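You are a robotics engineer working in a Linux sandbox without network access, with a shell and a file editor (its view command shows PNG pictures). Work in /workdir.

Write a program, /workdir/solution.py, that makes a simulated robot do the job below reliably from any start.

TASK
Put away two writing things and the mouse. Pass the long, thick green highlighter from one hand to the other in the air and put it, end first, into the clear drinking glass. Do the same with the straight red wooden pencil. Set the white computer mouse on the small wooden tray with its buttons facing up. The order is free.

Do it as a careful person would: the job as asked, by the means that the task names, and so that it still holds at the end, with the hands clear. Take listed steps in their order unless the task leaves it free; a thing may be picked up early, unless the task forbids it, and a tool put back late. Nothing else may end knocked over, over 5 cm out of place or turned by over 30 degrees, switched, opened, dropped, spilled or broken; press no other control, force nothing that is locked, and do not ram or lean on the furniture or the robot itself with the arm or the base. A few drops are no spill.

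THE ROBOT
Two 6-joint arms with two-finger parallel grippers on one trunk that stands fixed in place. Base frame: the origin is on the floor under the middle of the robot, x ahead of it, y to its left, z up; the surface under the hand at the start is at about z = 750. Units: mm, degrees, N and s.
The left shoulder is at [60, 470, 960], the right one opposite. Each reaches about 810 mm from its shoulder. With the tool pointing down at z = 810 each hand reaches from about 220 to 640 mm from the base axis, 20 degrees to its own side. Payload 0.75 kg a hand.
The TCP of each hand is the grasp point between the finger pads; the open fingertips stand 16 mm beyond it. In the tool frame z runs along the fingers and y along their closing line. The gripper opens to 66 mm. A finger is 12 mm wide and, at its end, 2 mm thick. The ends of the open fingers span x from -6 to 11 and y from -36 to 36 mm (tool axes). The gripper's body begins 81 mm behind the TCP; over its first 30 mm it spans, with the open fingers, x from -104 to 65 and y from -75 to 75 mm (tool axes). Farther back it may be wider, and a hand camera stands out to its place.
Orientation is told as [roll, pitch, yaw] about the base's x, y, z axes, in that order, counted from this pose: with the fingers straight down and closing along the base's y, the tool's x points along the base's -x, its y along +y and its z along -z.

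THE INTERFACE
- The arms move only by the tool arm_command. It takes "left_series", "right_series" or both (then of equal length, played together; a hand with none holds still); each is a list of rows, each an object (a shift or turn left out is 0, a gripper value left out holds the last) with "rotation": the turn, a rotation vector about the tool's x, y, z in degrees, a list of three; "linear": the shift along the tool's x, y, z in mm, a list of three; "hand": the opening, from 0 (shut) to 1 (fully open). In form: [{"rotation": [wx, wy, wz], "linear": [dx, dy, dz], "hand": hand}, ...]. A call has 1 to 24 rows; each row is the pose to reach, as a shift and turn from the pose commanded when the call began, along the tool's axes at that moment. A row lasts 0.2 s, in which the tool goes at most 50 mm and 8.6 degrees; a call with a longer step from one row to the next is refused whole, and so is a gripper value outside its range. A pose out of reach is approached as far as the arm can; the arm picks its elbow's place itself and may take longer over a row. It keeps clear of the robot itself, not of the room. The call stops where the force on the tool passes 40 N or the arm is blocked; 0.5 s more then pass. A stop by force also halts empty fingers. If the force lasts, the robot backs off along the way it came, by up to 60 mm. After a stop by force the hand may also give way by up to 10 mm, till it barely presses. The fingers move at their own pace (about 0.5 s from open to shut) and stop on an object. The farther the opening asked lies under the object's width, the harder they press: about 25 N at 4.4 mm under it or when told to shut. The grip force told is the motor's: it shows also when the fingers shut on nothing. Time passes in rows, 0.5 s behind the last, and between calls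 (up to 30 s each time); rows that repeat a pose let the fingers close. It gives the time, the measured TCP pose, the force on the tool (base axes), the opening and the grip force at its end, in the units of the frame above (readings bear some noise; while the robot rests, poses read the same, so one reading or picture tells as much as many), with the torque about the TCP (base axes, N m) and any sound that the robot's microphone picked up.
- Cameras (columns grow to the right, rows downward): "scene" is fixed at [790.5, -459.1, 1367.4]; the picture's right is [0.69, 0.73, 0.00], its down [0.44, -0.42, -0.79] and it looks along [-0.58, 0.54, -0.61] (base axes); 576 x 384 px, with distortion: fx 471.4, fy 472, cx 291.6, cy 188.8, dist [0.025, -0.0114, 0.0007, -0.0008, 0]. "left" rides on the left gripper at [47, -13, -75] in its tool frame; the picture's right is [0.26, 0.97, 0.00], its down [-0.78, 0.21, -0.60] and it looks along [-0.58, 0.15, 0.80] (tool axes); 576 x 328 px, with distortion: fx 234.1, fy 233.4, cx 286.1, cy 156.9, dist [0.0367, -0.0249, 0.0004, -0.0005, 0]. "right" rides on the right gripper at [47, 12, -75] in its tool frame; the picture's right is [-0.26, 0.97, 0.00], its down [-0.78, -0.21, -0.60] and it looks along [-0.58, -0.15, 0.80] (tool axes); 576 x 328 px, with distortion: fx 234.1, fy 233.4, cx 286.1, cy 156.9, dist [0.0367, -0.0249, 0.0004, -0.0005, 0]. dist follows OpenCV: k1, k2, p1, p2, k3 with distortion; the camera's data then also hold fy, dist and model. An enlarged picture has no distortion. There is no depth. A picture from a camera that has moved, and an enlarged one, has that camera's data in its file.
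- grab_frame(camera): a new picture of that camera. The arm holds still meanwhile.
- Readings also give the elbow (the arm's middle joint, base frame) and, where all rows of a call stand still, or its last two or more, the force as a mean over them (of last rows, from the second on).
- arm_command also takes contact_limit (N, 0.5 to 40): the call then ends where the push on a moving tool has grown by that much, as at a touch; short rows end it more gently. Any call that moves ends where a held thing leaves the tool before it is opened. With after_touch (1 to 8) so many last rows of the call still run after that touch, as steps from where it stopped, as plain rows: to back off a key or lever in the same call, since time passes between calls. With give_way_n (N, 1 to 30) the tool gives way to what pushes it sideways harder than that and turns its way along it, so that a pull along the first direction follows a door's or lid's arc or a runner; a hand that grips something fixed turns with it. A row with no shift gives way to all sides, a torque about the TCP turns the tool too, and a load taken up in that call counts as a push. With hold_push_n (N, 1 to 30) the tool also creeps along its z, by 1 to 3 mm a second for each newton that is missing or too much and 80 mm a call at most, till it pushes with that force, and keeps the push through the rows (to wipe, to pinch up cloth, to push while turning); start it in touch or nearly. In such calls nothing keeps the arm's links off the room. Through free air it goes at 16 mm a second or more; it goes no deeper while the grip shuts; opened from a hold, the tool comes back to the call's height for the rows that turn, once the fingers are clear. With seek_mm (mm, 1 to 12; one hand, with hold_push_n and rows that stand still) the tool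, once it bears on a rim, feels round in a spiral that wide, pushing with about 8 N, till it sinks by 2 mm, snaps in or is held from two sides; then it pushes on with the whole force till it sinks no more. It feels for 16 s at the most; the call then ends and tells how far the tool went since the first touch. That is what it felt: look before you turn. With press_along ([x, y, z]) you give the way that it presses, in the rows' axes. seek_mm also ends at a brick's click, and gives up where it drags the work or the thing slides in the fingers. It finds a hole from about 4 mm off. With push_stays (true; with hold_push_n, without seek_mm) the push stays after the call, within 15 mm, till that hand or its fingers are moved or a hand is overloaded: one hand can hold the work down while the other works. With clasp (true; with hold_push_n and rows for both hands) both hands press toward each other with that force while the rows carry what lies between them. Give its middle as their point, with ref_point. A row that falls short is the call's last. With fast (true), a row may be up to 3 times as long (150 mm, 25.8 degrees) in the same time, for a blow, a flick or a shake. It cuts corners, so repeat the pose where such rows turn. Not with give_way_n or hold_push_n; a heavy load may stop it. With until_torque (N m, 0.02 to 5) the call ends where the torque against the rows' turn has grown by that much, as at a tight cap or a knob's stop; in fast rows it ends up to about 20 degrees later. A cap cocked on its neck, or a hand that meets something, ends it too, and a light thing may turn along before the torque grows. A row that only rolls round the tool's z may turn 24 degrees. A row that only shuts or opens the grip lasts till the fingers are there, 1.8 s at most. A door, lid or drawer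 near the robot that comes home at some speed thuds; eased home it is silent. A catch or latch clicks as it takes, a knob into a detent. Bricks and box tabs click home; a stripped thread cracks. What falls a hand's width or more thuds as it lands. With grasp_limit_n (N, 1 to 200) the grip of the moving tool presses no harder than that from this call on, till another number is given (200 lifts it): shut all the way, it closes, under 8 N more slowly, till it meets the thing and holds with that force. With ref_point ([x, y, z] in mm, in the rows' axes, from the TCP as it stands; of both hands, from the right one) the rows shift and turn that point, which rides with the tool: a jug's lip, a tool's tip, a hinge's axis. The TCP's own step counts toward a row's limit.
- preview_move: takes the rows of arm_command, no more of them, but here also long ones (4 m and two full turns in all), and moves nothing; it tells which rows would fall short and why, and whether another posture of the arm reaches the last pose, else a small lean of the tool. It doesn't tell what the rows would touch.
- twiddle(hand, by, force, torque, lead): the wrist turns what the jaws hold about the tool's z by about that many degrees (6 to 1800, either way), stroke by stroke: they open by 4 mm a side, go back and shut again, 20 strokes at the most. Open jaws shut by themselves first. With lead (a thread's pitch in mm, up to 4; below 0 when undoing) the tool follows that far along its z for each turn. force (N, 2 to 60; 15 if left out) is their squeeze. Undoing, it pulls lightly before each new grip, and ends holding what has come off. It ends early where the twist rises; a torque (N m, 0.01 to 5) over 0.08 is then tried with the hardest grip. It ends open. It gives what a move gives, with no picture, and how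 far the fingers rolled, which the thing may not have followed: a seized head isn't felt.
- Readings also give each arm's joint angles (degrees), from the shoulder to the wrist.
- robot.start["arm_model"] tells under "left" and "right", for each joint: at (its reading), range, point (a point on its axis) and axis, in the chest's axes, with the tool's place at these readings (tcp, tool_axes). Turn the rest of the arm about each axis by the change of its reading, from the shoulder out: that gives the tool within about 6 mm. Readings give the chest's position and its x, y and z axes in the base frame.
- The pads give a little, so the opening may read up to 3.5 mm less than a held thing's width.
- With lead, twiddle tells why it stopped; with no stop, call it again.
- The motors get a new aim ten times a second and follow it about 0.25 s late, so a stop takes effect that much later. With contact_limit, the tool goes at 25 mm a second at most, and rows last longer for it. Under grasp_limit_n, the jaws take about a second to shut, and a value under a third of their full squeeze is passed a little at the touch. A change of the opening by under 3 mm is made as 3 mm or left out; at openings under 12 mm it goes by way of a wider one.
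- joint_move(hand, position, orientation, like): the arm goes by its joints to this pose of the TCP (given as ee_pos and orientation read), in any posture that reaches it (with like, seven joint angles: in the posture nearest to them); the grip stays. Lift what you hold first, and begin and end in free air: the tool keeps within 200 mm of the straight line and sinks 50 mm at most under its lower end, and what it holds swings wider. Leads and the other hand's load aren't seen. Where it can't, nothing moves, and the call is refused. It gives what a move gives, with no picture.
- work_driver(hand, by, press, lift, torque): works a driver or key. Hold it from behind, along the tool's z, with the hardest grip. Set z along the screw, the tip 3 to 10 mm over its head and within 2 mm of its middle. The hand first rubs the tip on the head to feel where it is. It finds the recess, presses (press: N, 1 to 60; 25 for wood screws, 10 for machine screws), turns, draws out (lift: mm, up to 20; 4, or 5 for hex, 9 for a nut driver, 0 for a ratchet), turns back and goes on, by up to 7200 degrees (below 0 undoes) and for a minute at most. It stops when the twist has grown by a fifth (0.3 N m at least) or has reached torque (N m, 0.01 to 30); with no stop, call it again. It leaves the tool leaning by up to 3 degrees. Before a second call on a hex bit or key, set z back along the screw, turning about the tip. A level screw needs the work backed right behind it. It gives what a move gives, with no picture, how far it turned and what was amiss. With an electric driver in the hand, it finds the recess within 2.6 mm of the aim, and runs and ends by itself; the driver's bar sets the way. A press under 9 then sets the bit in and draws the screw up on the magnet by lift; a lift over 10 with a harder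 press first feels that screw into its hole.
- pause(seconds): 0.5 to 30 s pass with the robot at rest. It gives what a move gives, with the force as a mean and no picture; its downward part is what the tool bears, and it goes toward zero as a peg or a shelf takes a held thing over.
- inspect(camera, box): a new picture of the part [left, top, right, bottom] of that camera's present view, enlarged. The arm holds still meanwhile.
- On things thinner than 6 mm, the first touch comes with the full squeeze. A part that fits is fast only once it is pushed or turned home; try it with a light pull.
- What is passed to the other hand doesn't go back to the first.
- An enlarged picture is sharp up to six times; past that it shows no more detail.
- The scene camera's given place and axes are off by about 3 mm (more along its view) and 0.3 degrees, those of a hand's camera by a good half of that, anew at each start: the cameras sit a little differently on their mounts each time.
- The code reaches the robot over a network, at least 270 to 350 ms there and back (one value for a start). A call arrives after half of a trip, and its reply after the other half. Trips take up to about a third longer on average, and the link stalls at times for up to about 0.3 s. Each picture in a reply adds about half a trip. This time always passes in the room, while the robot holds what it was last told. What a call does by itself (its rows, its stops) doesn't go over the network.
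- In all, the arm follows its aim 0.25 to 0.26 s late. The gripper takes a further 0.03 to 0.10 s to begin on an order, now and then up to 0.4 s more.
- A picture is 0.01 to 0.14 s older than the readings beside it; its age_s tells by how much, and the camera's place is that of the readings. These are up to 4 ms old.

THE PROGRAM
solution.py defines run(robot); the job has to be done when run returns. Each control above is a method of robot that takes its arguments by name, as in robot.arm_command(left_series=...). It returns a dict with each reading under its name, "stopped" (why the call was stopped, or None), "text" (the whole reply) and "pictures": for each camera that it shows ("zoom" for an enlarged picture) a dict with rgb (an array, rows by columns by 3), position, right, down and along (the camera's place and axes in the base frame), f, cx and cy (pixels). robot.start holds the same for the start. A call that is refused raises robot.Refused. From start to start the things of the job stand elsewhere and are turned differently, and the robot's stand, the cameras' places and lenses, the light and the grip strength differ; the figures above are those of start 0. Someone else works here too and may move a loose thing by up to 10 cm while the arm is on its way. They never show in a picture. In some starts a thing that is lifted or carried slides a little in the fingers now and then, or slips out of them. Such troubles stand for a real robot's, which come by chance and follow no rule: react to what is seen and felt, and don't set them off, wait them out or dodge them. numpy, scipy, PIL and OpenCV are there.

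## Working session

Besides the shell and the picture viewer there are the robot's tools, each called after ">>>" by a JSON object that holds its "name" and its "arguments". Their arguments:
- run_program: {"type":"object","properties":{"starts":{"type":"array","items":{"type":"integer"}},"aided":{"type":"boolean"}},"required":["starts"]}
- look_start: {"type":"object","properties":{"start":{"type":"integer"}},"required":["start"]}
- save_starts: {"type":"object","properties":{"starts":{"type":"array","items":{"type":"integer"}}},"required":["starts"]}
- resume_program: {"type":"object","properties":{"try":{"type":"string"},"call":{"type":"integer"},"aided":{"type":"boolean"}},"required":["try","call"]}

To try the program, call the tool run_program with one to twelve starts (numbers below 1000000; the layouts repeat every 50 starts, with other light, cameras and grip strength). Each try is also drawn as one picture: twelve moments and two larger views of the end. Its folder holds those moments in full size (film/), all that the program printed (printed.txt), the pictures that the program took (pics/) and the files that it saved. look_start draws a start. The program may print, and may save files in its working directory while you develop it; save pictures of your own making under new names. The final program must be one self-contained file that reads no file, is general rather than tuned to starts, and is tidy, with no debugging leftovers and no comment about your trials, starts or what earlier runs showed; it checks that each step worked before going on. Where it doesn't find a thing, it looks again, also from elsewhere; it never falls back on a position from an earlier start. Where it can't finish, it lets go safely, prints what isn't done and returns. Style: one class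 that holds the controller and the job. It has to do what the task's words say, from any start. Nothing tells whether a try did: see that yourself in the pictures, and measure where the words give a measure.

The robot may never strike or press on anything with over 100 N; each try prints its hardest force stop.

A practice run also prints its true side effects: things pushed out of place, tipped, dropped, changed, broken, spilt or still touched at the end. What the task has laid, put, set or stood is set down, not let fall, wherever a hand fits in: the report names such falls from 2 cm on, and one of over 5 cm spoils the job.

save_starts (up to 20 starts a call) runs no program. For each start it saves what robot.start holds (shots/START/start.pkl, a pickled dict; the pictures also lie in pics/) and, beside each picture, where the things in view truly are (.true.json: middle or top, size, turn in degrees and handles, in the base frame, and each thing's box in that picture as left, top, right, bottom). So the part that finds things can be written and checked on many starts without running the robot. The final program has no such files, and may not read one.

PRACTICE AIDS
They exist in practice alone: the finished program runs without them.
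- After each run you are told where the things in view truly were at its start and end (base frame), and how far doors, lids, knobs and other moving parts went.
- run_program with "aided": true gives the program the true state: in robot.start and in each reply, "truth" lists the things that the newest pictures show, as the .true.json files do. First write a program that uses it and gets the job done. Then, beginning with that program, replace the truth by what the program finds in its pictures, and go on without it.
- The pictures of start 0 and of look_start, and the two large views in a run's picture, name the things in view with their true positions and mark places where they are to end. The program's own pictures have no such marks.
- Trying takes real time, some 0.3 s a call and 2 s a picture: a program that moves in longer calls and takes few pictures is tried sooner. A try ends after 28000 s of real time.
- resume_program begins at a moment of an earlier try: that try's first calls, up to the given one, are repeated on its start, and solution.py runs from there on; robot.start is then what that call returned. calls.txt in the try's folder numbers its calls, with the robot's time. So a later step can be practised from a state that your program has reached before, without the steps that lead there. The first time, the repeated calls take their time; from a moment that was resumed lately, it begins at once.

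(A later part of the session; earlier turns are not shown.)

>>> {"name": "run_program", "arguments": {"starts": [633,635,636,637,638,639,650,651,652,653,654,655]}}

```text
start 633: the program ran to its end; ended at 469 s after 231 calls; force stops 0; side effects: none; picture: runs/050_start633/film.png
truly, at the start (base frame, mm): highlighter middle [373.0, 260.0, 758.0], turned 64.0 degrees; drinking glass middle [463.0, -31.0, 796.0], turned -171.0 degrees; pencil middle [299.0, 260.0, 754.0], turned -80.0 degrees; computer mouse middle [280.0, -28.0, 761.0], turned 106.0 degrees; wooden tray middle [335.0, -150.0, 756.0], turned -2.0 degrees; scroll wheel middle [253.0, -36.0, 763.0], turned to -0.0 degrees (shut 0.0, open 360.0); main mouse button middle [252.0, -50.0, 761.0], slid to -0.0 (shut 0.0, open 1.0); menu mouse button middle [245.0, -24.0, 761.0], slid to -0.0 (shut 0.0, open 1.0); sponge middle [540.0, -200.0, 766.0]; recorder stop key middle [555.0, 326.0, 806.0], slid to -0.0 (shut 0.0, open 3.0); cassette middle [515.0, 200.0, 756.0], turned -87.0 degrees; patch lead plug middle [481.0, 307.0, 755.0], turned -11.0 degrees
truly, at the end (base frame, mm): highlighter middle [455.0, -35.0, 816.0], turned 179.0 degrees; drinking glass middle [463.0, -31.0, 796.0], turned -171.0 degrees; pencil middle [484.0, -48.0, 833.0], turned -65.0 degrees; computer mouse middle [336.0, -148.0, 768.0], turned -92.0 degrees; wooden tray middle [336.0, -149.0, 756.0], turned -2.0 degrees; main mouse button middle [370.0, -136.0, 770.0], slid to -0.0 (shut 0.0, open 1.0); scroll wheel middle [365.0, -149.0, 772.0], turned to -0.0 degrees (shut 0.0, open 360.0); menu mouse button middle [369.0, -162.0, 769.0], slid to -0.0 (shut 0.0, open 1.0); sponge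 middle [540.0, -200.0, 766.0]; rechargeable battery middle [650.0, 10.0, 757.0], turned -90.0 degrees; rechargeable battery middle [650.0, 40.0, 757.0], turned -90.0 degrees; rechargeable battery middle [650.0, 70.0, 757.0], turned -90.0 degrees; recorder record key middle [555.0, 434.0, 806.0], slid to -0.0 (shut 0.0, open 3.0); recorder play key middle [555.0, 407.0, 806.0], slid to -0.0 (shut 0.0, open 3.0); right spring contact middle [735.0, -74.0, 776.0], slid to -0.0 (shut 0.0, open 3.0); patch lead middle [493.0, 429.0, 753.0]
truly, parts that move: scroll wheel turns from 0 (shut) to 360 (open) degrees: -0 at the start, -0 to -0 on the way, -0 at the end; main mouse button slides from 0 (shut) to 1 (open) mm: -0 at the start, -0 to -0 on the way, -0 at the end; menu mouse button slides from 0 (shut) to 1 (open) mm: -0 at the start, -0 to -0 on the way, -0 at the end; recorder stop key slides from 0 (shut) to 3 (open) mm: -0 at the start, -0 to -0 on the way, -0 at the end; recorder record key slides from 0 (shut) to 3 (open) mm: -0 at the start, -0 to -0 on the way, -0 at the end; recorder play key slides from 0 (shut) to 3 (open) mm: -0 at the start, -0 to -0 on the way, -0 at the end; recorder rewind key slides from 0 (shut) to 3 (open) mm: -0 at the start, -0 to -0 on the way, -0 at the end; recorder forward key slides from 0 (shut) to 3 (open) mm: -0 at the start, -0 to -0 on the way, -0 at the end
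All three things are put away.

start 635: the program ran to its end; ended at 452 s after 236 calls; force stops 0; side effects: none; picture: runs/050_start635/film.png
truly, at the start (base frame, mm): highlighter middle [484.0, 153.0, 758.0], turned 126.0 degrees; drinking glass middle [564.0, -120.0, 796.0], turned -68.0 degrees; pencil middle [374.0, 310.0, 754.0], turned -120.0 degrees; computer mouse middle [393.0, -105.0, 761.0], turned -134.0 degrees; wooden tray middle [393.0, -253.0, 756.0], turned -130.0 degrees; scroll wheel middle [413.0, -125.0, 763.0], turned to -0.0 degrees (shut 0.0, open 360.0); menu mouse button middle [407.0, -137.0, 761.0], slid to -0.0 (shut 0.0, open 1.0); main mouse button middle [426.0, -118.0, 761.0], slid to -0.0 (shut 0.0, open 1.0); cassette middle [615.0, 150.0, 756.0], turned -87.0 degrees; patch lead plug middle [581.0, 257.0, 755.0], turned -11.0 degrees; sponge middle [640.0, -250.0, 766.0]; recorder stop key middle [655.0, 276.0, 806.0], slid to -0.0 (shut 0.0, open 3.0); recorder forward key middle [655.0, 303.0, 806.0], slid to -0.0 (shut 0.0, open 3.0)
truly, at the end (base frame, mm): highlighter middle [554.0, -108.0, 819.0], turned -32.0 degrees; drinking glass middle [564.0, -120.0, 796.0], turned -68.0 degrees; pencil middle [540.0, -113.0, 832.0], turned 145.0 degrees; computer mouse middle [393.0, -254.0, 769.0], turned -41.0 degrees; wooden tray middle [393.0, -253.0, 756.0], turned -130.0 degrees; scroll wheel middle [411.0, -233.0, 771.0], turned to -0.0 degrees (shut 0.0, open 360.0); menu mouse button middle [425.0, -238.0, 769.0], slid to -0.0 (shut 0.0, open 1.0); main mouse button middle [404.0, -221.0, 769.0], slid to -0.0 (shut 0.0, open 1.0); patch lead plug middle [597.0, 498.0, 755.0],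 turned -171.0 degrees
truly, parts that move: scroll wheel turns from 0 (shut) to 360 (open) degrees: -0 at the start, -0 to -0 on the way, -0 at the end; menu mouse button slides from 0 (shut) to 1 (open) mm: -0 at the start, -0 to -0 on the way, -0 at the end; main mouse button slides from 0 (shut) to 1 (open) mm: -0 at the start, -0 to -0 on the way, -0 at the end; recorder stop key slides from 0 (shut) to 3 (open) mm: -0 at the start, -0 to -0 on the way, -0 at the end; recorder forward key slides from 0 (shut) to 3 (open) mm: -0 at the start, -0 to -0 on the way, -0 at the end; recorder rewind key slides from 0 (shut) to 3 (open) mm: -0 at the start, -0 to -0 on the way, -0 at the end; recorder play key slides from 0 (shut) to 3 (open) mm: -0 at the start, -0 to -0 on the way, -0 at the end; recorder record key slides from 0 (shut) to 3 (open) mm: -0 at the start, -0 to -0 on the way, -0 at the end
the highlighter is not where it was expected
All three things are put away.

start 636: the program ran to its end; ended at 487 s after 247 calls; force stops 0; side effects: none; picture: runs/050_start636/film.png
truly, at the start (base frame, mm): highlighter middle [403.0, 191.0, 758.0], turned -14.0 degrees; drinking glass middle [458.0, -85.0, 796.0], turned 0.0 degrees; pencil middle [297.0, 288.0, 754.0], turned 6.0 degrees; computer mouse middle [262.0, 5.0, 761.0], turned -86.0 degrees; wooden tray middle [330.0, -215.0, 756.0], turned 103.0 degrees; menu mouse button middle [296.0, -6.0, 761.0], slid to -0.0 (shut 0.0, open 1.0); main mouse button middle [294.0, 21.0, 761.0], slid to -0.0 (shut 0.0, open 1.0); sponge middle [540.0, -250.0, 766.0]; cassette middle [515.0, 150.0, 756.0], turned -87.0 degrees; patch lead plug middle [481.0, 257.0, 755.0], turned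 -11.0 degrees; rechargeable battery middle [650.0, -40.0, 757.0], turned -90.0 degrees; rechargeable battery middle [650.0, -10.0, 757.0], turned -90.0 degrees; recorder stop key middle [555.0, 276.0, 806.0], slid to -0.0 (shut 0.0, open 3.0); rechargeable battery middle [650.0, 20.0, 757.0], turned -90.0 degrees; rechargeable battery middle [650.0, 50.0, 757.0], turned -90.0 degrees; recorder forward key middle [555.0, 303.0, 806.0], slid to -0.0 (shut 0.0, open 3.0)
truly, at the end (base frame, mm): highlighter middle [466.0, -80.0, 816.0], turned 61.0 degrees; drinking glass middle [458.0, -85.0, 796.0], turned 0.0 degrees; pencil middle [450.0, -108.0, 832.0], turned -91.0 degrees; computer mouse middle [329.0, -215.0, 768.0], turned 12.0 degrees; wooden tray middle [329.0, -214.0, 756.0], turned 103.0 degrees; menu mouse button middle [335.0, -180.0, 768.0], slid to -0.0 (shut 0.0, open 1.0); scroll wheel middle [323.0, -187.0, 771.0], turned to -0.0 degrees (shut 0.0, open 360.0); main mouse button middle [309.0, -185.0, 769.0], slid to -0.0 (shut 0.0, open 1.0); sponge middle [540.0, -250.0, 766.0]; rechargeable battery middle [650.0, -40.0, 757.0], turned -90.0 degrees; rechargeable battery middle [650.0, -10.0, 757.0], turned -90.0 degrees; rechargeable battery middle [650.0, 20.0, 757.0], turned -90.0 degrees; recorder play key middle [555.0, 357.0, 806.0], slid to -0.0 (shut 0.0, open 3.0); patch lead middle [493.0, 379.0, 753.0]; rechargeable battery middle [650.0, 50.0, 757.0], turned -90.0 degrees; recorder rewind key middle [555.0, 330.0, 806.0], slid to -0.0 (shut 0.0, open 3.0)
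truly, parts that move: menu mouse button slides from 0 (shut) to 1 (open) mm: -0 at the start, -0 to -0 on the way, -0 at the end; main mouse button slides from 0 (shut) to 1 (open) mm: -0 at the start, -0 to -0 on the way, -0 at the end; recorder stop key slides from 0 (shut) to 3 (open) mm: -0 at the start, -0 to -0 on the way, -0 at the end; recorder forward key slides from 0 (shut) to 3 (open) mm: -0 at the start, -0 to -0 on the way, -0 at the end; recorder record key slides from 0 (shut) to 3 (open) mm: -0 at the start, -0 to -0 on the way, -0 at the end; recorder play key slides from 0 (shut) to 3 (open) mm: -0 at the start, -0 to -0 on the way, -0 at the end; recorder rewind key slides from 0 (shut) to 3 (open) mm: -0 at the start, -0 to -0 on the way, -0 at the end; recorder lid turns from 0 (shut) to 95 (open) degrees: -0 at the start, -0 to -0 on the way, -0 at the end
the pencil is not where it was expected
All three things are put away.

start 637: the program ran to its end; ended at 437 s after 227 calls; force stops 0; side effects: none; picture: runs/050_start637/film.png
truly, at the start (base frame, mm): highlighter middle [536.0, 198.0, 758.0], turned -80.0 degrees; drinking glass middle [507.0, -57.0, 796.0], turned 114.0 degrees; pencil middle [390.0, 357.0, 754.0], turned -175.0 degrees; computer mouse middle [419.0, 98.0, 761.0], turned -87.0 degrees; wooden tray middle [358.0, -52.0, 756.0], turned -65.0 degrees; menu mouse button middle [452.0, 86.0, 761.0], slid to -0.0 (shut 0.0, open 1.0); main mouse button middle [451.0, 113.0, 761.0], slid to -0.0 (shut 0.0, open 1.0); sponge middle [640.0, -200.0, 766.0]; cassette middle [615.0, 200.0, 756.0], turned -87.0 degrees
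truly, at the end (base frame, mm): highlighter middle [493.0, -51.0, 819.0], turned 177.0 degrees; drinking glass middle [507.0, -57.0, 796.0], turned 114.0 degrees; pencil middle [483.0, -63.0, 832.0], turned -10.0 degrees; computer mouse middle [357.0, -53.0, 768.0], turned -155.0 degrees; wooden tray middle [357.0, -53.0, 756.0], turned -65.0 degrees; patch lead middle [593.0, 429.0, 753.0]; patch lead plug middle [597.0, 548.0, 755.0], turned -171.0 degrees
truly, parts that move: menu mouse button slides from 0 (shut) to 1 (open) mm: -0 at the start, -0 to -0 on the way, -0 at the end; main mouse button slides from 0 (shut) to 1 (open) mm: -0 at the start, -0 to -0 on the way, -0 at the end; recorder record key slides from 0 (shut) to 3 (open) mm: -0 at the start, -0 to -0 on the way, -0 at the end; scroll wheel turns from 0 (shut) to 360 (open) degrees: -0 at the start, -0 to -0 on the way, -0 at the end; recorder stop key slides from 0 (shut) to 3 (open) mm: -0 at the start, -0 to -0 on the way, -0 at the end; recorder forward key slides from 0 (shut) to 3 (open) mm: -0 at the start, -0 to -0 on the way, -0 at the end; recorder rewind key slides from 0 (shut) to 3 (open) mm: -0 at the start, -0 to -0 on the way, -0 at the end; recorder play key slides from 0 (shut) to 3 (open) mm: -0 at the start, -0 to -0 on the way, -0 at the end
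All three things are put away.

start 638: the program ran to its end; ended at 490 s after 244 calls; force stops 0; side effects: none; picture: runs/050_start638/film.png
truly, at the start (base frame, mm): highlighter middle [362.0, 293.0, 758.0], turned 96.0 degrees; drinking glass middle [412.0, -175.0, 796.0], turned 17.0 degrees; pencil middle [309.0, 106.0, 754.0], turned 106.0 degrees; computer mouse middle [226.0, 31.0, 761.0], turned -7.0 degrees; wooden tray middle [287.0, -134.0, 756.0], turned 2.0 degrees; menu mouse button middle [243.0, 62.0, 761.0], slid to -0.0 (shut 0.0, open 1.0); main mouse button middle [217.0, 65.0, 761.0], slid to -0.0 (shut 0.0, open 1.0); sponge middle [540.0, -250.0, 766.0]; cassette middle [515.0, 150.0, 756.0], turned -87.0 degrees; rechargeable battery middle [650.0, -40.0, 757.0], turned -90.0 degrees; rechargeable battery middle [650.0, -10.0, 757.0], turned -90.0 degrees; rechargeable battery middle [650.0, 20.0, 757.0], turned -90.0 degrees; patch lead plug middle [481.0, 257.0, 755.0], turned -11.0 degrees; rechargeable battery middle [650.0, 50.0, 757.0], turned -90.0 degrees; recorder stop key middle [555.0, 276.0, 806.0], slid to -0.0 (shut 0.0, open 3.0)
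truly, at the end (base frame, mm): highlighter middle [412.0, -167.0, 816.0], turned 96.0 degrees; drinking glass middle [412.0, -175.0, 796.0], turned 17.0 degrees; pencil middle [403.0, -198.0, 832.0], turned 94.0 degrees; computer mouse middle [286.0, -132.0, 768.0], turned -88.0 degrees; wooden tray middle [287.0, -132.0, 756.0], turned 2.0 degrees; recorder record key middle [555.0, 384.0, 806.0], slid to -0.0 (shut 0.0, open 3.0); recorder play key middle [555.0, 357.0, 806.0], slid to -0.0 (shut 0.0, open 3.0); patch lead middle [493.0, 379.0, 753.0]; recorder rewind key middle [555.0, 330.0, 806.0], slid to -0.0 (shut 0.0, open 3.0); recorder forward key middle [555.0, 303.0, 806.0], slid to -0.0 (shut 0.0, open 3.0); recorder stop key middle [555.0, 276.0, 806.0], slid to -0.0 (shut 0.0, open 3.0); patch lead plug middle [481.0, 257.0, 755.0], turned -11.0 degrees; sponge middle [540.0, -250.0, 766.0]; recorder lid middle [627.0, 330.0, 808.0], turned to -0.0 degrees (shut 0.0, open 95.0); menu mouse button middle [320.0, -144.0, 769.0], slid to -0.0 (shut 0.0, open 1.0)
truly, parts that move: menu mouse button slides from 0 (shut) to 1 (open) mm: -0 at the start, -0 to -0 on the way, -0 at the end; main mouse button slides from 0 (shut) to 1 (open) mm: -0 at the start, -0 to -0 on the way, -0 at the end; recorder stop key slides from 0 (shut) to 3 (open) mm: -0 at the start, -0 to -0 on the way, -0 at the end; recorder record key slides from 0 (shut) to 3 (open) mm: -0 at the start, -0 to -0 on the way, -0 at the end; recorder play key slides from 0 (shut) to 3 (open) mm: -0 at the start, -0 to -0 on the way, -0 at the end; recorder rewind key slides from 0 (shut) to 3 (open) mm: -0 at the start, -0 to -0 on the way, -0 at the end; recorder forward key slides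 from 0 (shut) to 3 (open) mm: -0 at the start, -0 to -0 on the way, -0 at the end; recorder lid turns from 0 (shut) to 95 (open) degrees: -0 at the start, -0 to -0 on the way, -0 at the end
All three things are put away.

start 639: the program ran to its end; ended at 451 s after 228 calls; force stops 0; side effects: none; picture: runs/050_start639/film.png
truly, at the start (base frame, mm): highlighter middle [548.0, 76.0, 758.0], turned -93.0 degrees; drinking glass middle [540.0, -67.0, 796.0], turned -46.0 degrees; pencil middle [489.0, 261.0, 754.0], turned -42.0 degrees; computer mouse middle [391.0, -122.0, 761.0], turned -95.0 degrees; wooden tray middle [479.0, -250.0, 756.0], turned 128.0 degrees; menu mouse button middle [422.0, -138.0, 761.0], slid to -0.0 (shut 0.0, open 1.0); main mouse button middle [425.0, -112.0, 761.0], slid to -0.0 (shut 0.0, open 1.0); sponge middle [640.0, -250.0, 766.0]
truly, at the end (base frame, mm): highlighter middle [542.0, -82.0, 819.0], turned -89.0 degrees; drinking glass middle [540.0, -67.0, 796.0], turned -46.0 degrees; pencil middle [531.0, -90.0, 832.0], turned -91.0 degrees; computer mouse middle [481.0, -248.0, 768.0], turned 37.0 degrees; wooden tray middle [480.0, -248.0, 756.0], turned 128.0 degrees; main mouse button middle [450.0, -230.0, 769.0], slid to -0.0 (shut 0.0, open 1.0); menu mouse button middle [471.0, -214.0, 769.0], slid to -0.0 (shut 0.0, open 1.0)
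truly, parts that move: menu mouse button slides from 0 (shut) to 1 (open) mm: -0 at the start, -0 to -0 on the way, -0 at the end; main mouse button slides from 0 (shut) to 1 (open) mm: -0 at the start, -0 to -0 on the way, -0 at the end; recorder stop key slides from 0 (shut) to 3 (open) mm: -0 at the start, -0 to -0 on the way, -0 at the end; recorder forward key slides from 0 (shut) to 3 (open) mm: -0 at the start, -0 to -0 on the way, -0 at the end; recorder rewind key slides from 0 (shut) to 3 (open) mm: -0 at the start, -0 to -0 on the way, -0 at the end; scroll wheel turns from 0 (shut) to 360 (open) degrees: -0 at the start, -0 to -0 on the way, -0 at the end; recorder play key slides from 0 (shut) to 3 (open) mm: -0 at the start, -0 to -0 on the way, -0 at the end; recorder record key slides from 0 (shut) to 3 (open) mm: -0 at the start, -0 to -0 on the way, -0 at the end
All three things are put away.

start 650: the program ran to its end; ended at 501 s after 249 calls; force stops 0; side effects: none; picture: runs/050_start650/film.png
truly, at the start (base frame, mm): highlighter middle [488.0, 143.0, 758.0], turned -95.0 degrees; drinking glass middle [486.0, 5.0, 796.0], turned -67.0 degrees; pencil middle [346.0, 182.0, 754.0], turned 11.0 degrees; computer mouse middle [313.0, 28.0, 761.0], turned 44.0 degrees; wooden tray middle [390.0, -161.0, 756.0], turned 4.0 degrees; menu mouse button middle [300.0, 61.0, 761.0], slid to -0.0 (shut 0.0, open 1.0); scroll wheel middle [293.0, 48.0, 763.0], turned to -0.0 degrees (shut 0.0, open 360.0); main mouse button middle [281.0, 42.0, 761.0], slid to -0.0 (shut 0.0, open 1.0); cassette middle [565.0, 200.0, 756.0], turned -87.0 degrees; patch lead plug middle [531.0, 307.0, 755.0], turned -11.0 degrees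; recorder stop key middle [605.0, 326.0, 806.0], slid to -0.0 (shut 0.0, open 3.0); recorder forward key middle [605.0, 353.0, 806.0], slid to -0.0 (shut 0.0, open 3.0); sponge middle [590.0, -200.0, 766.0]; recorder rewind key middle [605.0, 380.0, 806.0], slid to -0.0 (shut 0.0, open 3.0)
truly, at the end (base frame, mm): highlighter middle [472.0, 7.0, 819.0], turned 179.0 degrees; drinking glass middle [486.0, 5.0, 796.0], turned -67.0 degrees; pencil middle [463.0, -5.0, 832.0], turned -178.0 degrees; computer mouse middle [390.0, -160.0, 768.0], turned -85.0 degrees; wooden tray middle [390.0, -161.0, 756.0], turned 4.0 degrees
truly, parts that move: menu mouse button slides from 0 (shut) to 1 (open) mm: -0 at the start, -0 to -0 on the way, -0 at the end; scroll wheel turns from 0 (shut) to 360 (open) degrees: -0 at the start, -0 to -0 on the way, -0 at the end; main mouse button slides from 0 (shut) to 1 (open) mm: -0 at the start, -0 to -0 on the way, -0 at the end; recorder stop key slides from 0 (shut) to 3 (open) mm: -0 at the start, -0 to -0 on the way, -0 at the end; recorder forward key slides from 0 (shut) to 3 (open) mm: -0 at the start, -0 to -0 on the way, -0 at the end; recorder rewind key slides from 0 (shut) to 3 (open) mm: -0 at the start, -0 to -0 on the way, -0 at the end; recorder play key slides from 0 (shut) to 3 (open) mm: -0 at the start, -0 to -0 on the way, -0 at the end; recorder lid turns from 0 (shut) to 95 (open) degrees: -0 at the start, -0 to -0 on the way, -0 at the end
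All three things are put away.

start 651: the program ran to its end; ended at 588 s after 286 calls; force stops 0; side effects: none; picture: runs/050_start651/film.png
truly, at the start (base frame, mm): highlighter middle [346.0, 266.0, 758.0], turned 4.0 degrees; drinking glass middle [393.0, -76.0, 796.0], turned 66.0 degrees; pencil middle [377.0, 142.0, 754.0], turned -174.0 degrees; computer mouse middle [386.0, 39.0, 761.0], turned -112.0 degrees; wooden tray middle [368.0, -214.0, 756.0], turned 155.0 degrees; main mouse button middle [421.0, 39.0, 761.0], slid to -0.0 (shut 0.0, open 1.0); menu mouse button middle [411.0, 14.0, 761.0], slid to -0.0 (shut 0.0, open 1.0); cassette middle [565.0, 200.0, 756.0], turned -87.0 degrees; patch lead plug middle [531.0, 307.0, 755.0], turned -11.0 degrees; recorder stop key middle [605.0, 326.0, 806.0], slid to -0.0 (shut 0.0, open 3.0); recorder forward key middle [605.0, 353.0, 806.0], slid to -0.0 (shut 0.0, open 3.0); recorder rewind key middle [605.0, 380.0, 806.0], slid to -0.0 (shut 0.0, open 3.0)
truly, at the end (base frame, mm): highlighter middle [388.0, -69.0, 816.0], turned 150.0 degrees; drinking glass middle [393.0, -76.0, 796.0], turned 66.0 degrees; pencil middle [400.0, -99.0, 831.0], turned 127.0 degrees; computer mouse middle [369.0, -216.0, 768.0], turned 65.0 degrees; wooden tray middle [368.0, -216.0, 756.0], turned 155.0 degrees; main mouse button middle [333.0, -214.0, 770.0], slid to -0.0 (shut 0.0, open 1.0); patch lead middle [543.0, 429.0, 753.0]; scroll wheel middle [343.0, -204.0, 771.0], turned to -0.0 degrees (shut 0.0, open 360.0); recorder record key middle [605.0, 434.0, 806.0], slid to -0.0 (shut 0.0, open 3.0); recorder play key middle [605.0, 407.0, 806.0], slid to -0.0 (shut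 0.0, open 3.0); patch lead plug middle [547.0, 548.0, 755.0], turned -171.0 degrees; recorder rewind key middle [605.0, 380.0, 806.0], slid to -0.0 (shut 0.0, open 3.0); menu mouse button middle [345.0, -190.0, 769.0], slid to -0.0 (shut 0.0, open 1.0); recorder forward key middle [605.0, 353.0, 806.0], slid to -0.0 (shut 0.0, open 3.0); patch lead plug middle [531.0, 307.0, 755.0], turned -11.0 degrees; recorder stop key middle [605.0, 326.0, 806.0], slid to -0.0 (shut 0.0, open 3.0)
truly, parts that move: main mouse button slides from 0 (shut) to 1 (open) mm: -0 at the start, -0 to -0 on the way, -0 at the end; menu mouse button slides from 0 (shut) to 1 (open) mm: -0 at the start, -0 to -0 on the way, -0 at the end; recorder stop key slides from 0 (shut) to 3 (open) mm: -0 at the start, -0 to -0 on the way, -0 at the end; recorder forward key slides from 0 (shut) to 3 (open) mm: -0 at the start, -0 to -0 on the way, -0 at the end; recorder rewind key slides from 0 (shut) to 3 (open) mm: -0 at the start, -0 to -0 on the way, -0 at the end; recorder record key slides from 0 (shut) to 3 (open) mm: -0 at the start, -0 to -0 on the way, -0 at the end; recorder play key slides from 0 (shut) to 3 (open) mm: -0 at the start, -0 to -0 on the way, -0 at the end; scroll wheel turns from 0 (shut) to 360 (open) degrees: -0 at the start, -0 to -0 on the way, -0 at the end
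the highlighter is not where it was expected
All three things are put away.

start 652: the program ran to its end; ended at 585 s after 289 calls; force stops 0; side effects: none; picture: runs/050_start652/film.png
truly, at the start (base frame, mm): highlighter middle [402.0, 285.0, 758.0], turned 62.0 degrees; drinking glass middle [498.0, -43.0, 796.0], turned 159.0 degrees; pencil middle [331.0, 182.0, 754.0], turned -4.0 degrees; computer mouse middle [455.0, 87.0, 761.0], turned 85.0 degrees; wooden tray middle [341.0, -195.0, 756.0], turned -131.0 degrees; recorder stop key middle [605.0, 326.0, 806.0], slid to -0.0 (shut 0.0, open 3.0); patch lead plug middle [531.0, 307.0, 755.0], turned -11.0 degrees; menu mouse button middle [424.0, 103.0, 761.0], slid to -0.0 (shut 0.0, open 1.0); scroll wheel middle [427.0, 90.0, 763.0], turned to -0.0 degrees (shut 0.0, open 360.0); recorder forward key middle [605.0, 353.0, 806.0], slid to -0.0 (shut 0.0, open 3.0); cassette middle [565.0, 200.0, 756.0], turned -87.0 degrees; main mouse button middle [421.0, 77.0, 761.0], slid to -0.0 (shut 0.0, open 1.0); recorder rewind key middle [605.0, 380.0, 806.0], slid to -0.0 (shut 0.0, open 3.0); recorder play key middle [605.0, 407.0, 806.0], slid to -0.0 (shut 0.0, open 3.0); recorder record key middle [605.0, 434.0, 806.0], slid to -0.0 (shut 0.0, open 3.0); patch lead middle [543.0, 429.0, 753.0]
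truly, at the end (base frame, mm): highlighter middle [510.0, -51.0, 819.0], turned -30.0 degrees; drinking glass middle [498.0, -43.0, 796.0], turned 159.0 degrees; pencil middle [476.0, -30.0, 833.0], turned 173.0 degrees; computer mouse middle [342.0, -195.0, 768.0], turned 139.0 degrees; wooden tray middle [342.0, -195.0, 756.0], turned -131.0 degrees; main mouse button middle [331.0, -228.0, 769.0], slid to -0.0 (shut 0.0, open 1.0); scroll wheel middle [324.0, -216.0, 771.0], turned to -0.0 degrees (shut 0.0, open 360.0); menu mouse button middle [311.0, -211.0, 769.0], slid to -0.0 (shut 0.0, open 1.0); patch lead middle [543.0, 429.0, 753.0]; recorder record key middle [605.0, 434.0, 806.0], slid to -0.0 (shut 0.0, open 3.0); patch lead plug middle [547.0, 548.0, 755.0], turned -171.0 degrees; recorder play key middle [605.0, 407.0, 806.0], slid to -0.0 (shut 0.0, open 3.0); recorder rewind key middle [605.0, 380.0, 806.0], slid to -0.0 (shut 0.0, open 3.0); recorder forward key middle [605.0, 353.0, 806.0], slid to -0.0 (shut 0.0, open 3.0); patch lead plug middle [531.0, 307.0, 755.0], turned -11.0 degrees; recorder stop key middle [605.0, 326.0, 806.0], slid to -0.0 (shut 0.0, open 3.0)
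truly, parts that move: recorder stop key slides from 0 (shut) to 3 (open) mm: -0 at the start, -0 to -0 on the way, -0 at the end; menu mouse button slides from 0 (shut) to 1 (open) mm: -0 at the start, -0 to -0 on the way, -0 at the end; scroll wheel turns from 0 (shut) to 360 (open) degrees: -0 at the start, -0 to -0 on the way, -0 at the end; recorder forward key slides from 0 (shut) to 3 (open) mm: -0 at the start, -0 to -0 on the way, -0 at the end; main mouse button slides from 0 (shut) to 1 (open) mm: -0 at the start, -0 to -0 on the way, -0 at the end; recorder rewind key slides from 0 (shut) to 3 (open) mm: -0 at the start, -0 to -0 on the way, -0 at the end; recorder play key slides from 0 (shut) to 3 (open) mm: -0 at the start, -0 to -0 on the way, -0 at the end; recorder record key slides from 0 (shut) to 3 (open) mm: -0 at the start, -0 to -0 on the way, -0 at the end
the pencil is not where it was expected
All three things are put away.

start 653: the program ran to its end; ended at 477 s after 240 calls; force stops 0; side effects: none; picture: runs/050_start653/film.png
truly, at the start (base frame, mm): highlighter middle [529.0, 159.0, 758.0], turned -67.0 degrees; drinking glass middle [566.0, -43.0, 796.0], turned -140.0 degrees; pencil middle [437.0, 98.0, 754.0], turned 114.0 degrees; computer mouse middle [369.0, -75.0, 761.0], turned 12.0 degrees; wooden tray middle [424.0, -246.0, 756.0], turned -162.0 degrees; scroll wheel middle [363.0, -48.0, 763.0], turned to -0.0 degrees (shut 0.0, open 360.0); main mouse button middle [349.0, -46.0, 761.0], slid to -0.0 (shut 0.0, open 1.0); menu mouse button middle [375.0, -40.0, 761.0], slid to -0.0 (shut 0.0, open 1.0); patch lead plug middle [581.0, 207.0, 755.0], turned -11.0 degrees; cassette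 middle [615.0, 100.0, 756.0], turned -87.0 degrees; recorder stop key middle [655.0, 226.0, 806.0], slid to -0.0 (shut 0.0, open 3.0); recorder forward key middle [655.0, 253.0, 806.0], slid to -0.0 (shut 0.0, open 3.0); recorder rewind key middle [655.0, 280.0, 806.0], slid to -0.0 (shut 0.0, open 3.0); recorder play key middle [655.0, 307.0, 806.0], slid to -0.0 (shut 0.0, open 3.0); patch lead middle [593.0, 329.0, 753.0]; sponge middle [640.0, -300.0, 766.0]
truly, at the end (base frame, mm): highlighter middle [569.0, -58.0, 819.0], turned -95.0 degrees; drinking glass middle [566.0, -43.0, 796.0], turned -140.0 degrees; pencil middle [555.0, -64.0, 831.0], turned 79.0 degrees; computer mouse middle [425.0, -244.0, 768.0], turned -71.0 degrees; wooden tray middle [425.0, -244.0, 756.0], turned -162.0 degrees; main mouse button middle [452.0, -221.0, 769.0], slid to -0.0 (shut 0.0, open 1.0); scroll wheel middle [452.0, -235.0, 772.0], turned to -0.0 degrees (shut 0.0, open 360.0); menu mouse button middle [461.0, -246.0, 770.0], slid to -0.0 (shut 0.0, open 1.0); cassette middle [615.0, 100.0, 756.0], turned -87.0 degrees; sponge middle [640.0, -300.0, 766.0]; rechargeable battery middle [750.0, -90.0, 757.0], turned -90.0 degrees; rechargeable battery middle [750.0, -60.0, 757.0], turned -90.0 degrees; rechargeable battery middle [750.0, -30.0, 757.0], turned -90.0 degrees; rechargeable battery middle [750.0, 0.0, 757.0], turned -90.0 degrees; patch lead plug middle [581.0, 207.0, 755.0], turned -11.0 degrees; recorder stop key middle [655.0, 226.0, 806.0], slid to -0.0 (shut 0.0, open 3.0)
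truly, parts that move: scroll wheel turns from 0 (shut) to 360 (open) degrees: -0 at the start, -0 to -0 on the way, -0 at the end; main mouse button slides from 0 (shut) to 1 (open) mm: -0 at the start, -0 to -0 on the way, -0 at the end; menu mouse button slides from 0 (shut) to 1 (open) mm: -0 at the start, -0 to -0 on the way, -0 at the end; recorder stop key slides from 0 (shut) to 3 (open) mm: -0 at the start, -0 to -0 on the way, -0 at the end; recorder forward key slides from 0 (shut) to 3 (open) mm: -0 at the start, -0 to -0 on the way, -0 at the end; recorder rewind key slides from 0 (shut) to 3 (open) mm: -0 at the start, -0 to -0 on the way, -0 at the end; recorder play key slides from 0 (shut) to 3 (open) mm: -0 at the start, -0 to -0 on the way, -0 at the end; recorder record key slides from 0 (shut) to 3 (open) mm: -0 at the start, -0 to -0 on the way, -0 at the end
the highlighter lies otherwise than was thought
All three things are put away.

start 654: the program ran to its end; ended at 567 s after 297 calls; force stops 0; side effects: none; picture: runs/050_start654/film.png
truly, at the start (base frame, mm): highlighter middle [468.0, 123.0, 758.0], turned 59.0 degrees; drinking glass middle [512.0, -99.0, 796.0], turned 110.0 degrees; pencil middle [408.0, 163.0, 754.0], turned -90.0 degrees; computer mouse middle [299.0, 16.0, 761.0], turned 68.0 degrees; wooden tray middle [329.0, -159.0, 756.0], turned -42.0 degrees; main mouse button middle [264.0, 16.0, 761.0], slid to -0.0 (shut 0.0, open 1.0); menu mouse button middle [274.0, 40.0, 761.0], slid to -0.0 (shut 0.0, open 1.0); patch lead plug middle [531.0, 257.0, 755.0], turned -11.0 degrees; recorder stop key middle [605.0, 276.0, 806.0], slid to -0.0 (shut 0.0, open 3.0); cassette middle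 [565.0, 150.0, 756.0], turned -87.0 degrees; recorder forward key middle [605.0, 303.0, 806.0], slid to -0.0 (shut 0.0, open 3.0); recorder rewind key middle [605.0, 330.0, 806.0], slid to -0.0 (shut 0.0, open 3.0); recorder play key middle [605.0, 357.0, 806.0], slid to -0.0 (shut 0.0, open 3.0); patch lead middle [543.0, 379.0, 753.0]; recorder record key middle [605.0, 384.0, 806.0], slid to -0.0 (shut 0.0, open 3.0); sponge middle [590.0, -250.0, 766.0]
truly, at the end (base frame, mm): highlighter middle [518.0, -112.0, 817.0], turned -118.0 degrees; drinking glass middle [512.0, -99.0, 796.0], turned 110.0 degrees; pencil middle [500.0, -120.0, 831.0], turned -112.0 degrees; computer mouse middle [329.0, -158.0, 768.0], turned 47.0 degrees; wooden tray middle [329.0, -159.0, 756.0], turned -43.0 degrees; patch lead middle [543.0, 379.0, 753.0]; main mouse button middle [296.0, -145.0, 769.0], slid to -0.0 (shut 0.0, open 1.0)
truly, parts that move: main mouse button slides from 0 (shut) to 1 (open) mm: -0 at the start, -0 to -0 on the way, -0 at the end; menu mouse button slides from 0 (shut) to 1 (open) mm: -0 at the start, -0 to -0 on the way, -0 at the end; recorder stop key slides from 0 (shut) to 3 (open) mm: -0 at the start, -0 to -0 on the way, -0 at the end; recorder forward key slides from 0 (shut) to 3 (open) mm: -0 at the start, -0 to -0 on the way, -0 at the end; recorder rewind key slides from 0 (shut) to 3 (open) mm: -0 at the start, -0 to -0 on the way, -0 at the end; recorder play key slides from 0 (shut) to 3 (open) mm: -0 at the start, -0 to -0 on the way, -0 at the end; recorder record key slides from 0 (shut) to 3 (open) mm: -0 at the start, -0 to -0 on the way, -0 at the end; scroll wheel turns from 0 (shut) to 360 (open) degrees: -0 at the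 start, -0 to -0 on the way, 0 at the end
the glass is not where it was expected
the glass is not where it was expected
the pencil is not where it was expected
All three things are put away.

start 655: the program ran to its end; ended at 449 s after 231 calls; force stops 0; side effects: none; picture: runs/050_start655/film.png
truly, at the start (base frame, mm): highlighter middle [448.0, 79.0, 758.0], turned -137.0 degrees; drinking glass middle [506.0, -60.0, 796.0], turned -67.0 degrees; pencil middle [311.0, 240.0, 754.0], turned 116.0 degrees; computer mouse middle [350.0, -16.0, 761.0], turned 3.0 degrees; wooden tray middle [438.0, -267.0, 756.0], turned 4.0 degrees; scroll wheel middle [349.0, 12.0, 763.0], turned to -0.0 degrees (shut 0.0, open 360.0); main mouse button middle [335.0, 16.0, 761.0], slid to -0.0 (shut 0.0, open 1.0); menu mouse button middle [362.0, 17.0, 761.0], slid to -0.0 (shut 0.0, open 1.0); cassette middle [565.0, 150.0, 756.0], turned -87.0 degrees; patch lead plug middle [531.0, 257.0, 755.0], turned -11.0 degrees; recorder stop key middle [605.0, 276.0, 806.0], slid to -0.0 (shut 0.0, open 3.0); recorder forward key middle [605.0, 303.0, 806.0], slid to -0.0 (shut 0.0, open 3.0); recorder rewind key middle [605.0, 330.0, 806.0], slid to -0.0 (shut 0.0, open 3.0); recorder play key middle [605.0, 357.0, 806.0], slid to -0.0 (shut 0.0, open 3.0); patch lead middle [543.0, 379.0, 753.0]; microphone plug middle [676.0, 175.0, 756.0], turned -90.0 degrees
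truly, at the end (base frame, mm): highlighter middle [516.0, -59.0, 816.0], turned -32.0 degrees; drinking glass middle [506.0, -60.0, 796.0], turned -67.0 degrees; pencil middle [483.0, -59.0, 831.0], turned -16.0 degrees; computer mouse middle [436.0, -267.0, 768.0], turned -85.0 degrees; wooden tray middle [436.0, -268.0, 756.0], turned 4.0 degrees; menu mouse button middle [470.0, -278.0, 770.0], slid to -0.0 (shut 0.0, open 1.0); main mouse button middle [468.0, -251.0, 769.0], slid to -0.0 (shut 0.0, open 1.0)
truly, parts that move: scroll wheel turns from 0 (shut) to 360 (open) degrees: -0 at the start, -0 to -0 on the way, -0 at the end; main mouse button slides from 0 (shut) to 1 (open) mm: -0 at the start, -0 to -0 on the way, -0 at the end; menu mouse button slides from 0 (shut) to 1 (open) mm: -0 at the start, -0 to -0 on the way, -0 at the end; recorder stop key slides from 0 (shut) to 3 (open) mm: -0 at the start, -0 to -0 on the way, -0 at the end; recorder forward key slides from 0 (shut) to 3 (open) mm: -0 at the start, -0 to -0 on the way, -0 at the end; recorder rewind key slides from 0 (shut) to 3 (open) mm: -0 at the start, -0 to -0 on the way, -0 at the end; recorder play key slides from 0 (shut) to 3 (open) mm: -0 at the start, -0 to -0 on the way, -0 at the end; recorder record key slides from 0 (shut) to 3 (open) mm: -0 at the start, -0 to -0 on the way, -0 at the end
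All three things are put away.
```

```bash
cd /workdir && python3 dev/s.py 50 | tail -70
```

```text
== 050_start633
[227 454s]   adopt pencil scene False HOME [489.  -28.2 835.1] sup 0.00
[228 454s]   adopt pencil scene False HOME [488.9 -28.2 835.1] sup 0.00
== 050_start635
[86 173s]   !! verify [] the highlighter is not where it was expected
[92 181s]   adopt highlighter scene True  [494.  254.  758.5] sup 0.99 (array([500.6, 245.6, 758.5]), [-0.57, 0.82, 0.0])
[143 280s] slid high [-3.  -0.3  3.9] 0 deg
[154 296s] slid high [ 1.7 -0.6  3.2] 2 deg
[228 431s]   adopt pencil left False HOME [ 585.2 -120.6  835.1] sup 0.00
== 050_start636
[162 319s]   !! verify [] the pencil is not where it was expected
[168 326s]   adopt pencil scene True  [338. 240. 754.] sup 0.89 (array([334. , 241.2, 754. ]), [1.0, 0.07, -0.0])
[241 473s]   adopt highlighter scene False HOME [474.2 -78.1 818.7] sup 0.00
[242 473s]   adopt highlighter scene False HOME [474.2 -78.1 818.7] sup 0.00
== 050_start637
[219 414s]   adopt pencil left False HOME [533.  -57.5 835.2] sup 0.00
== 050_start638
[128 261s] slid high [-3.6  0.   0.3] 0 deg
[155 318s] slid high [-3.9  0.3  0.5] -0 deg
== 050_start639
== 050_start650
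[241 478s]   adopt pencil left False HOME [512.7   2.9 835.2] sup 0.00
== 050_start651
[74 165s] DONE set_aside ['mouse'] cpu 1
[116 250s]   !! verify [] the highlighter is not where it was expected
[122 258s]   adopt highlighter scene True  [314.  304.  758.5] sup 0.99 (array([314. , 303.5, 758.5]), [0.99, 0.1, -0.0])
[266 546s] slid penc [-3.1  0.1  0.9] 0 deg
== 050_start652
[78 175s] DONE set_aside ['mouse'] cpu 0
[206 417s]   !! verify [] the pencil is not where it was expected
[212 425s]   adopt pencil scene True  [364. 124. 754.] sup 0.89 (array([357.8, 125.1, 754. ]), [0.99, -0.11, -0.0])
== 050_start653
[102 198s]   !! verify [] the highlighter lies otherwise than was thought
[103 198s] slid high [18.1  0.2 33.8] -69 deg
[230 449s]   adopt pencil scene False HOME [582.6 -42.2 835.2] sup 0.00
[231 449s]   adopt pencil scene False HOME [582.6 -42.1 835.2] sup 0.00
[235 463s]   adopt pencil right False HOME [582.5 -42.  835.2] sup 0.00
[237 468s]   adopt pencil right False HOME [582.4 -42.8 835.2] sup 0.00
== 050_start654
[152 295s]   !! verify [] the glass is not where it was expected
[153 299s]   !! insert ['highlighter'] the glass is not where it was expected
[178 339s]   !! verify [] the glass is not where it was expected
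[179 343s]   !! insert ['highlighter'] the glass is not where it was expected
[214 411s]   !! verify [] the pencil is not where it was expected
[221 420s]   adopt pencil scene True  [368. 186. 754.] sup 1.00 (array([368.3, 193.9, 754. ]), [0.01, -1.0, 0.0])
== 050_start655
```

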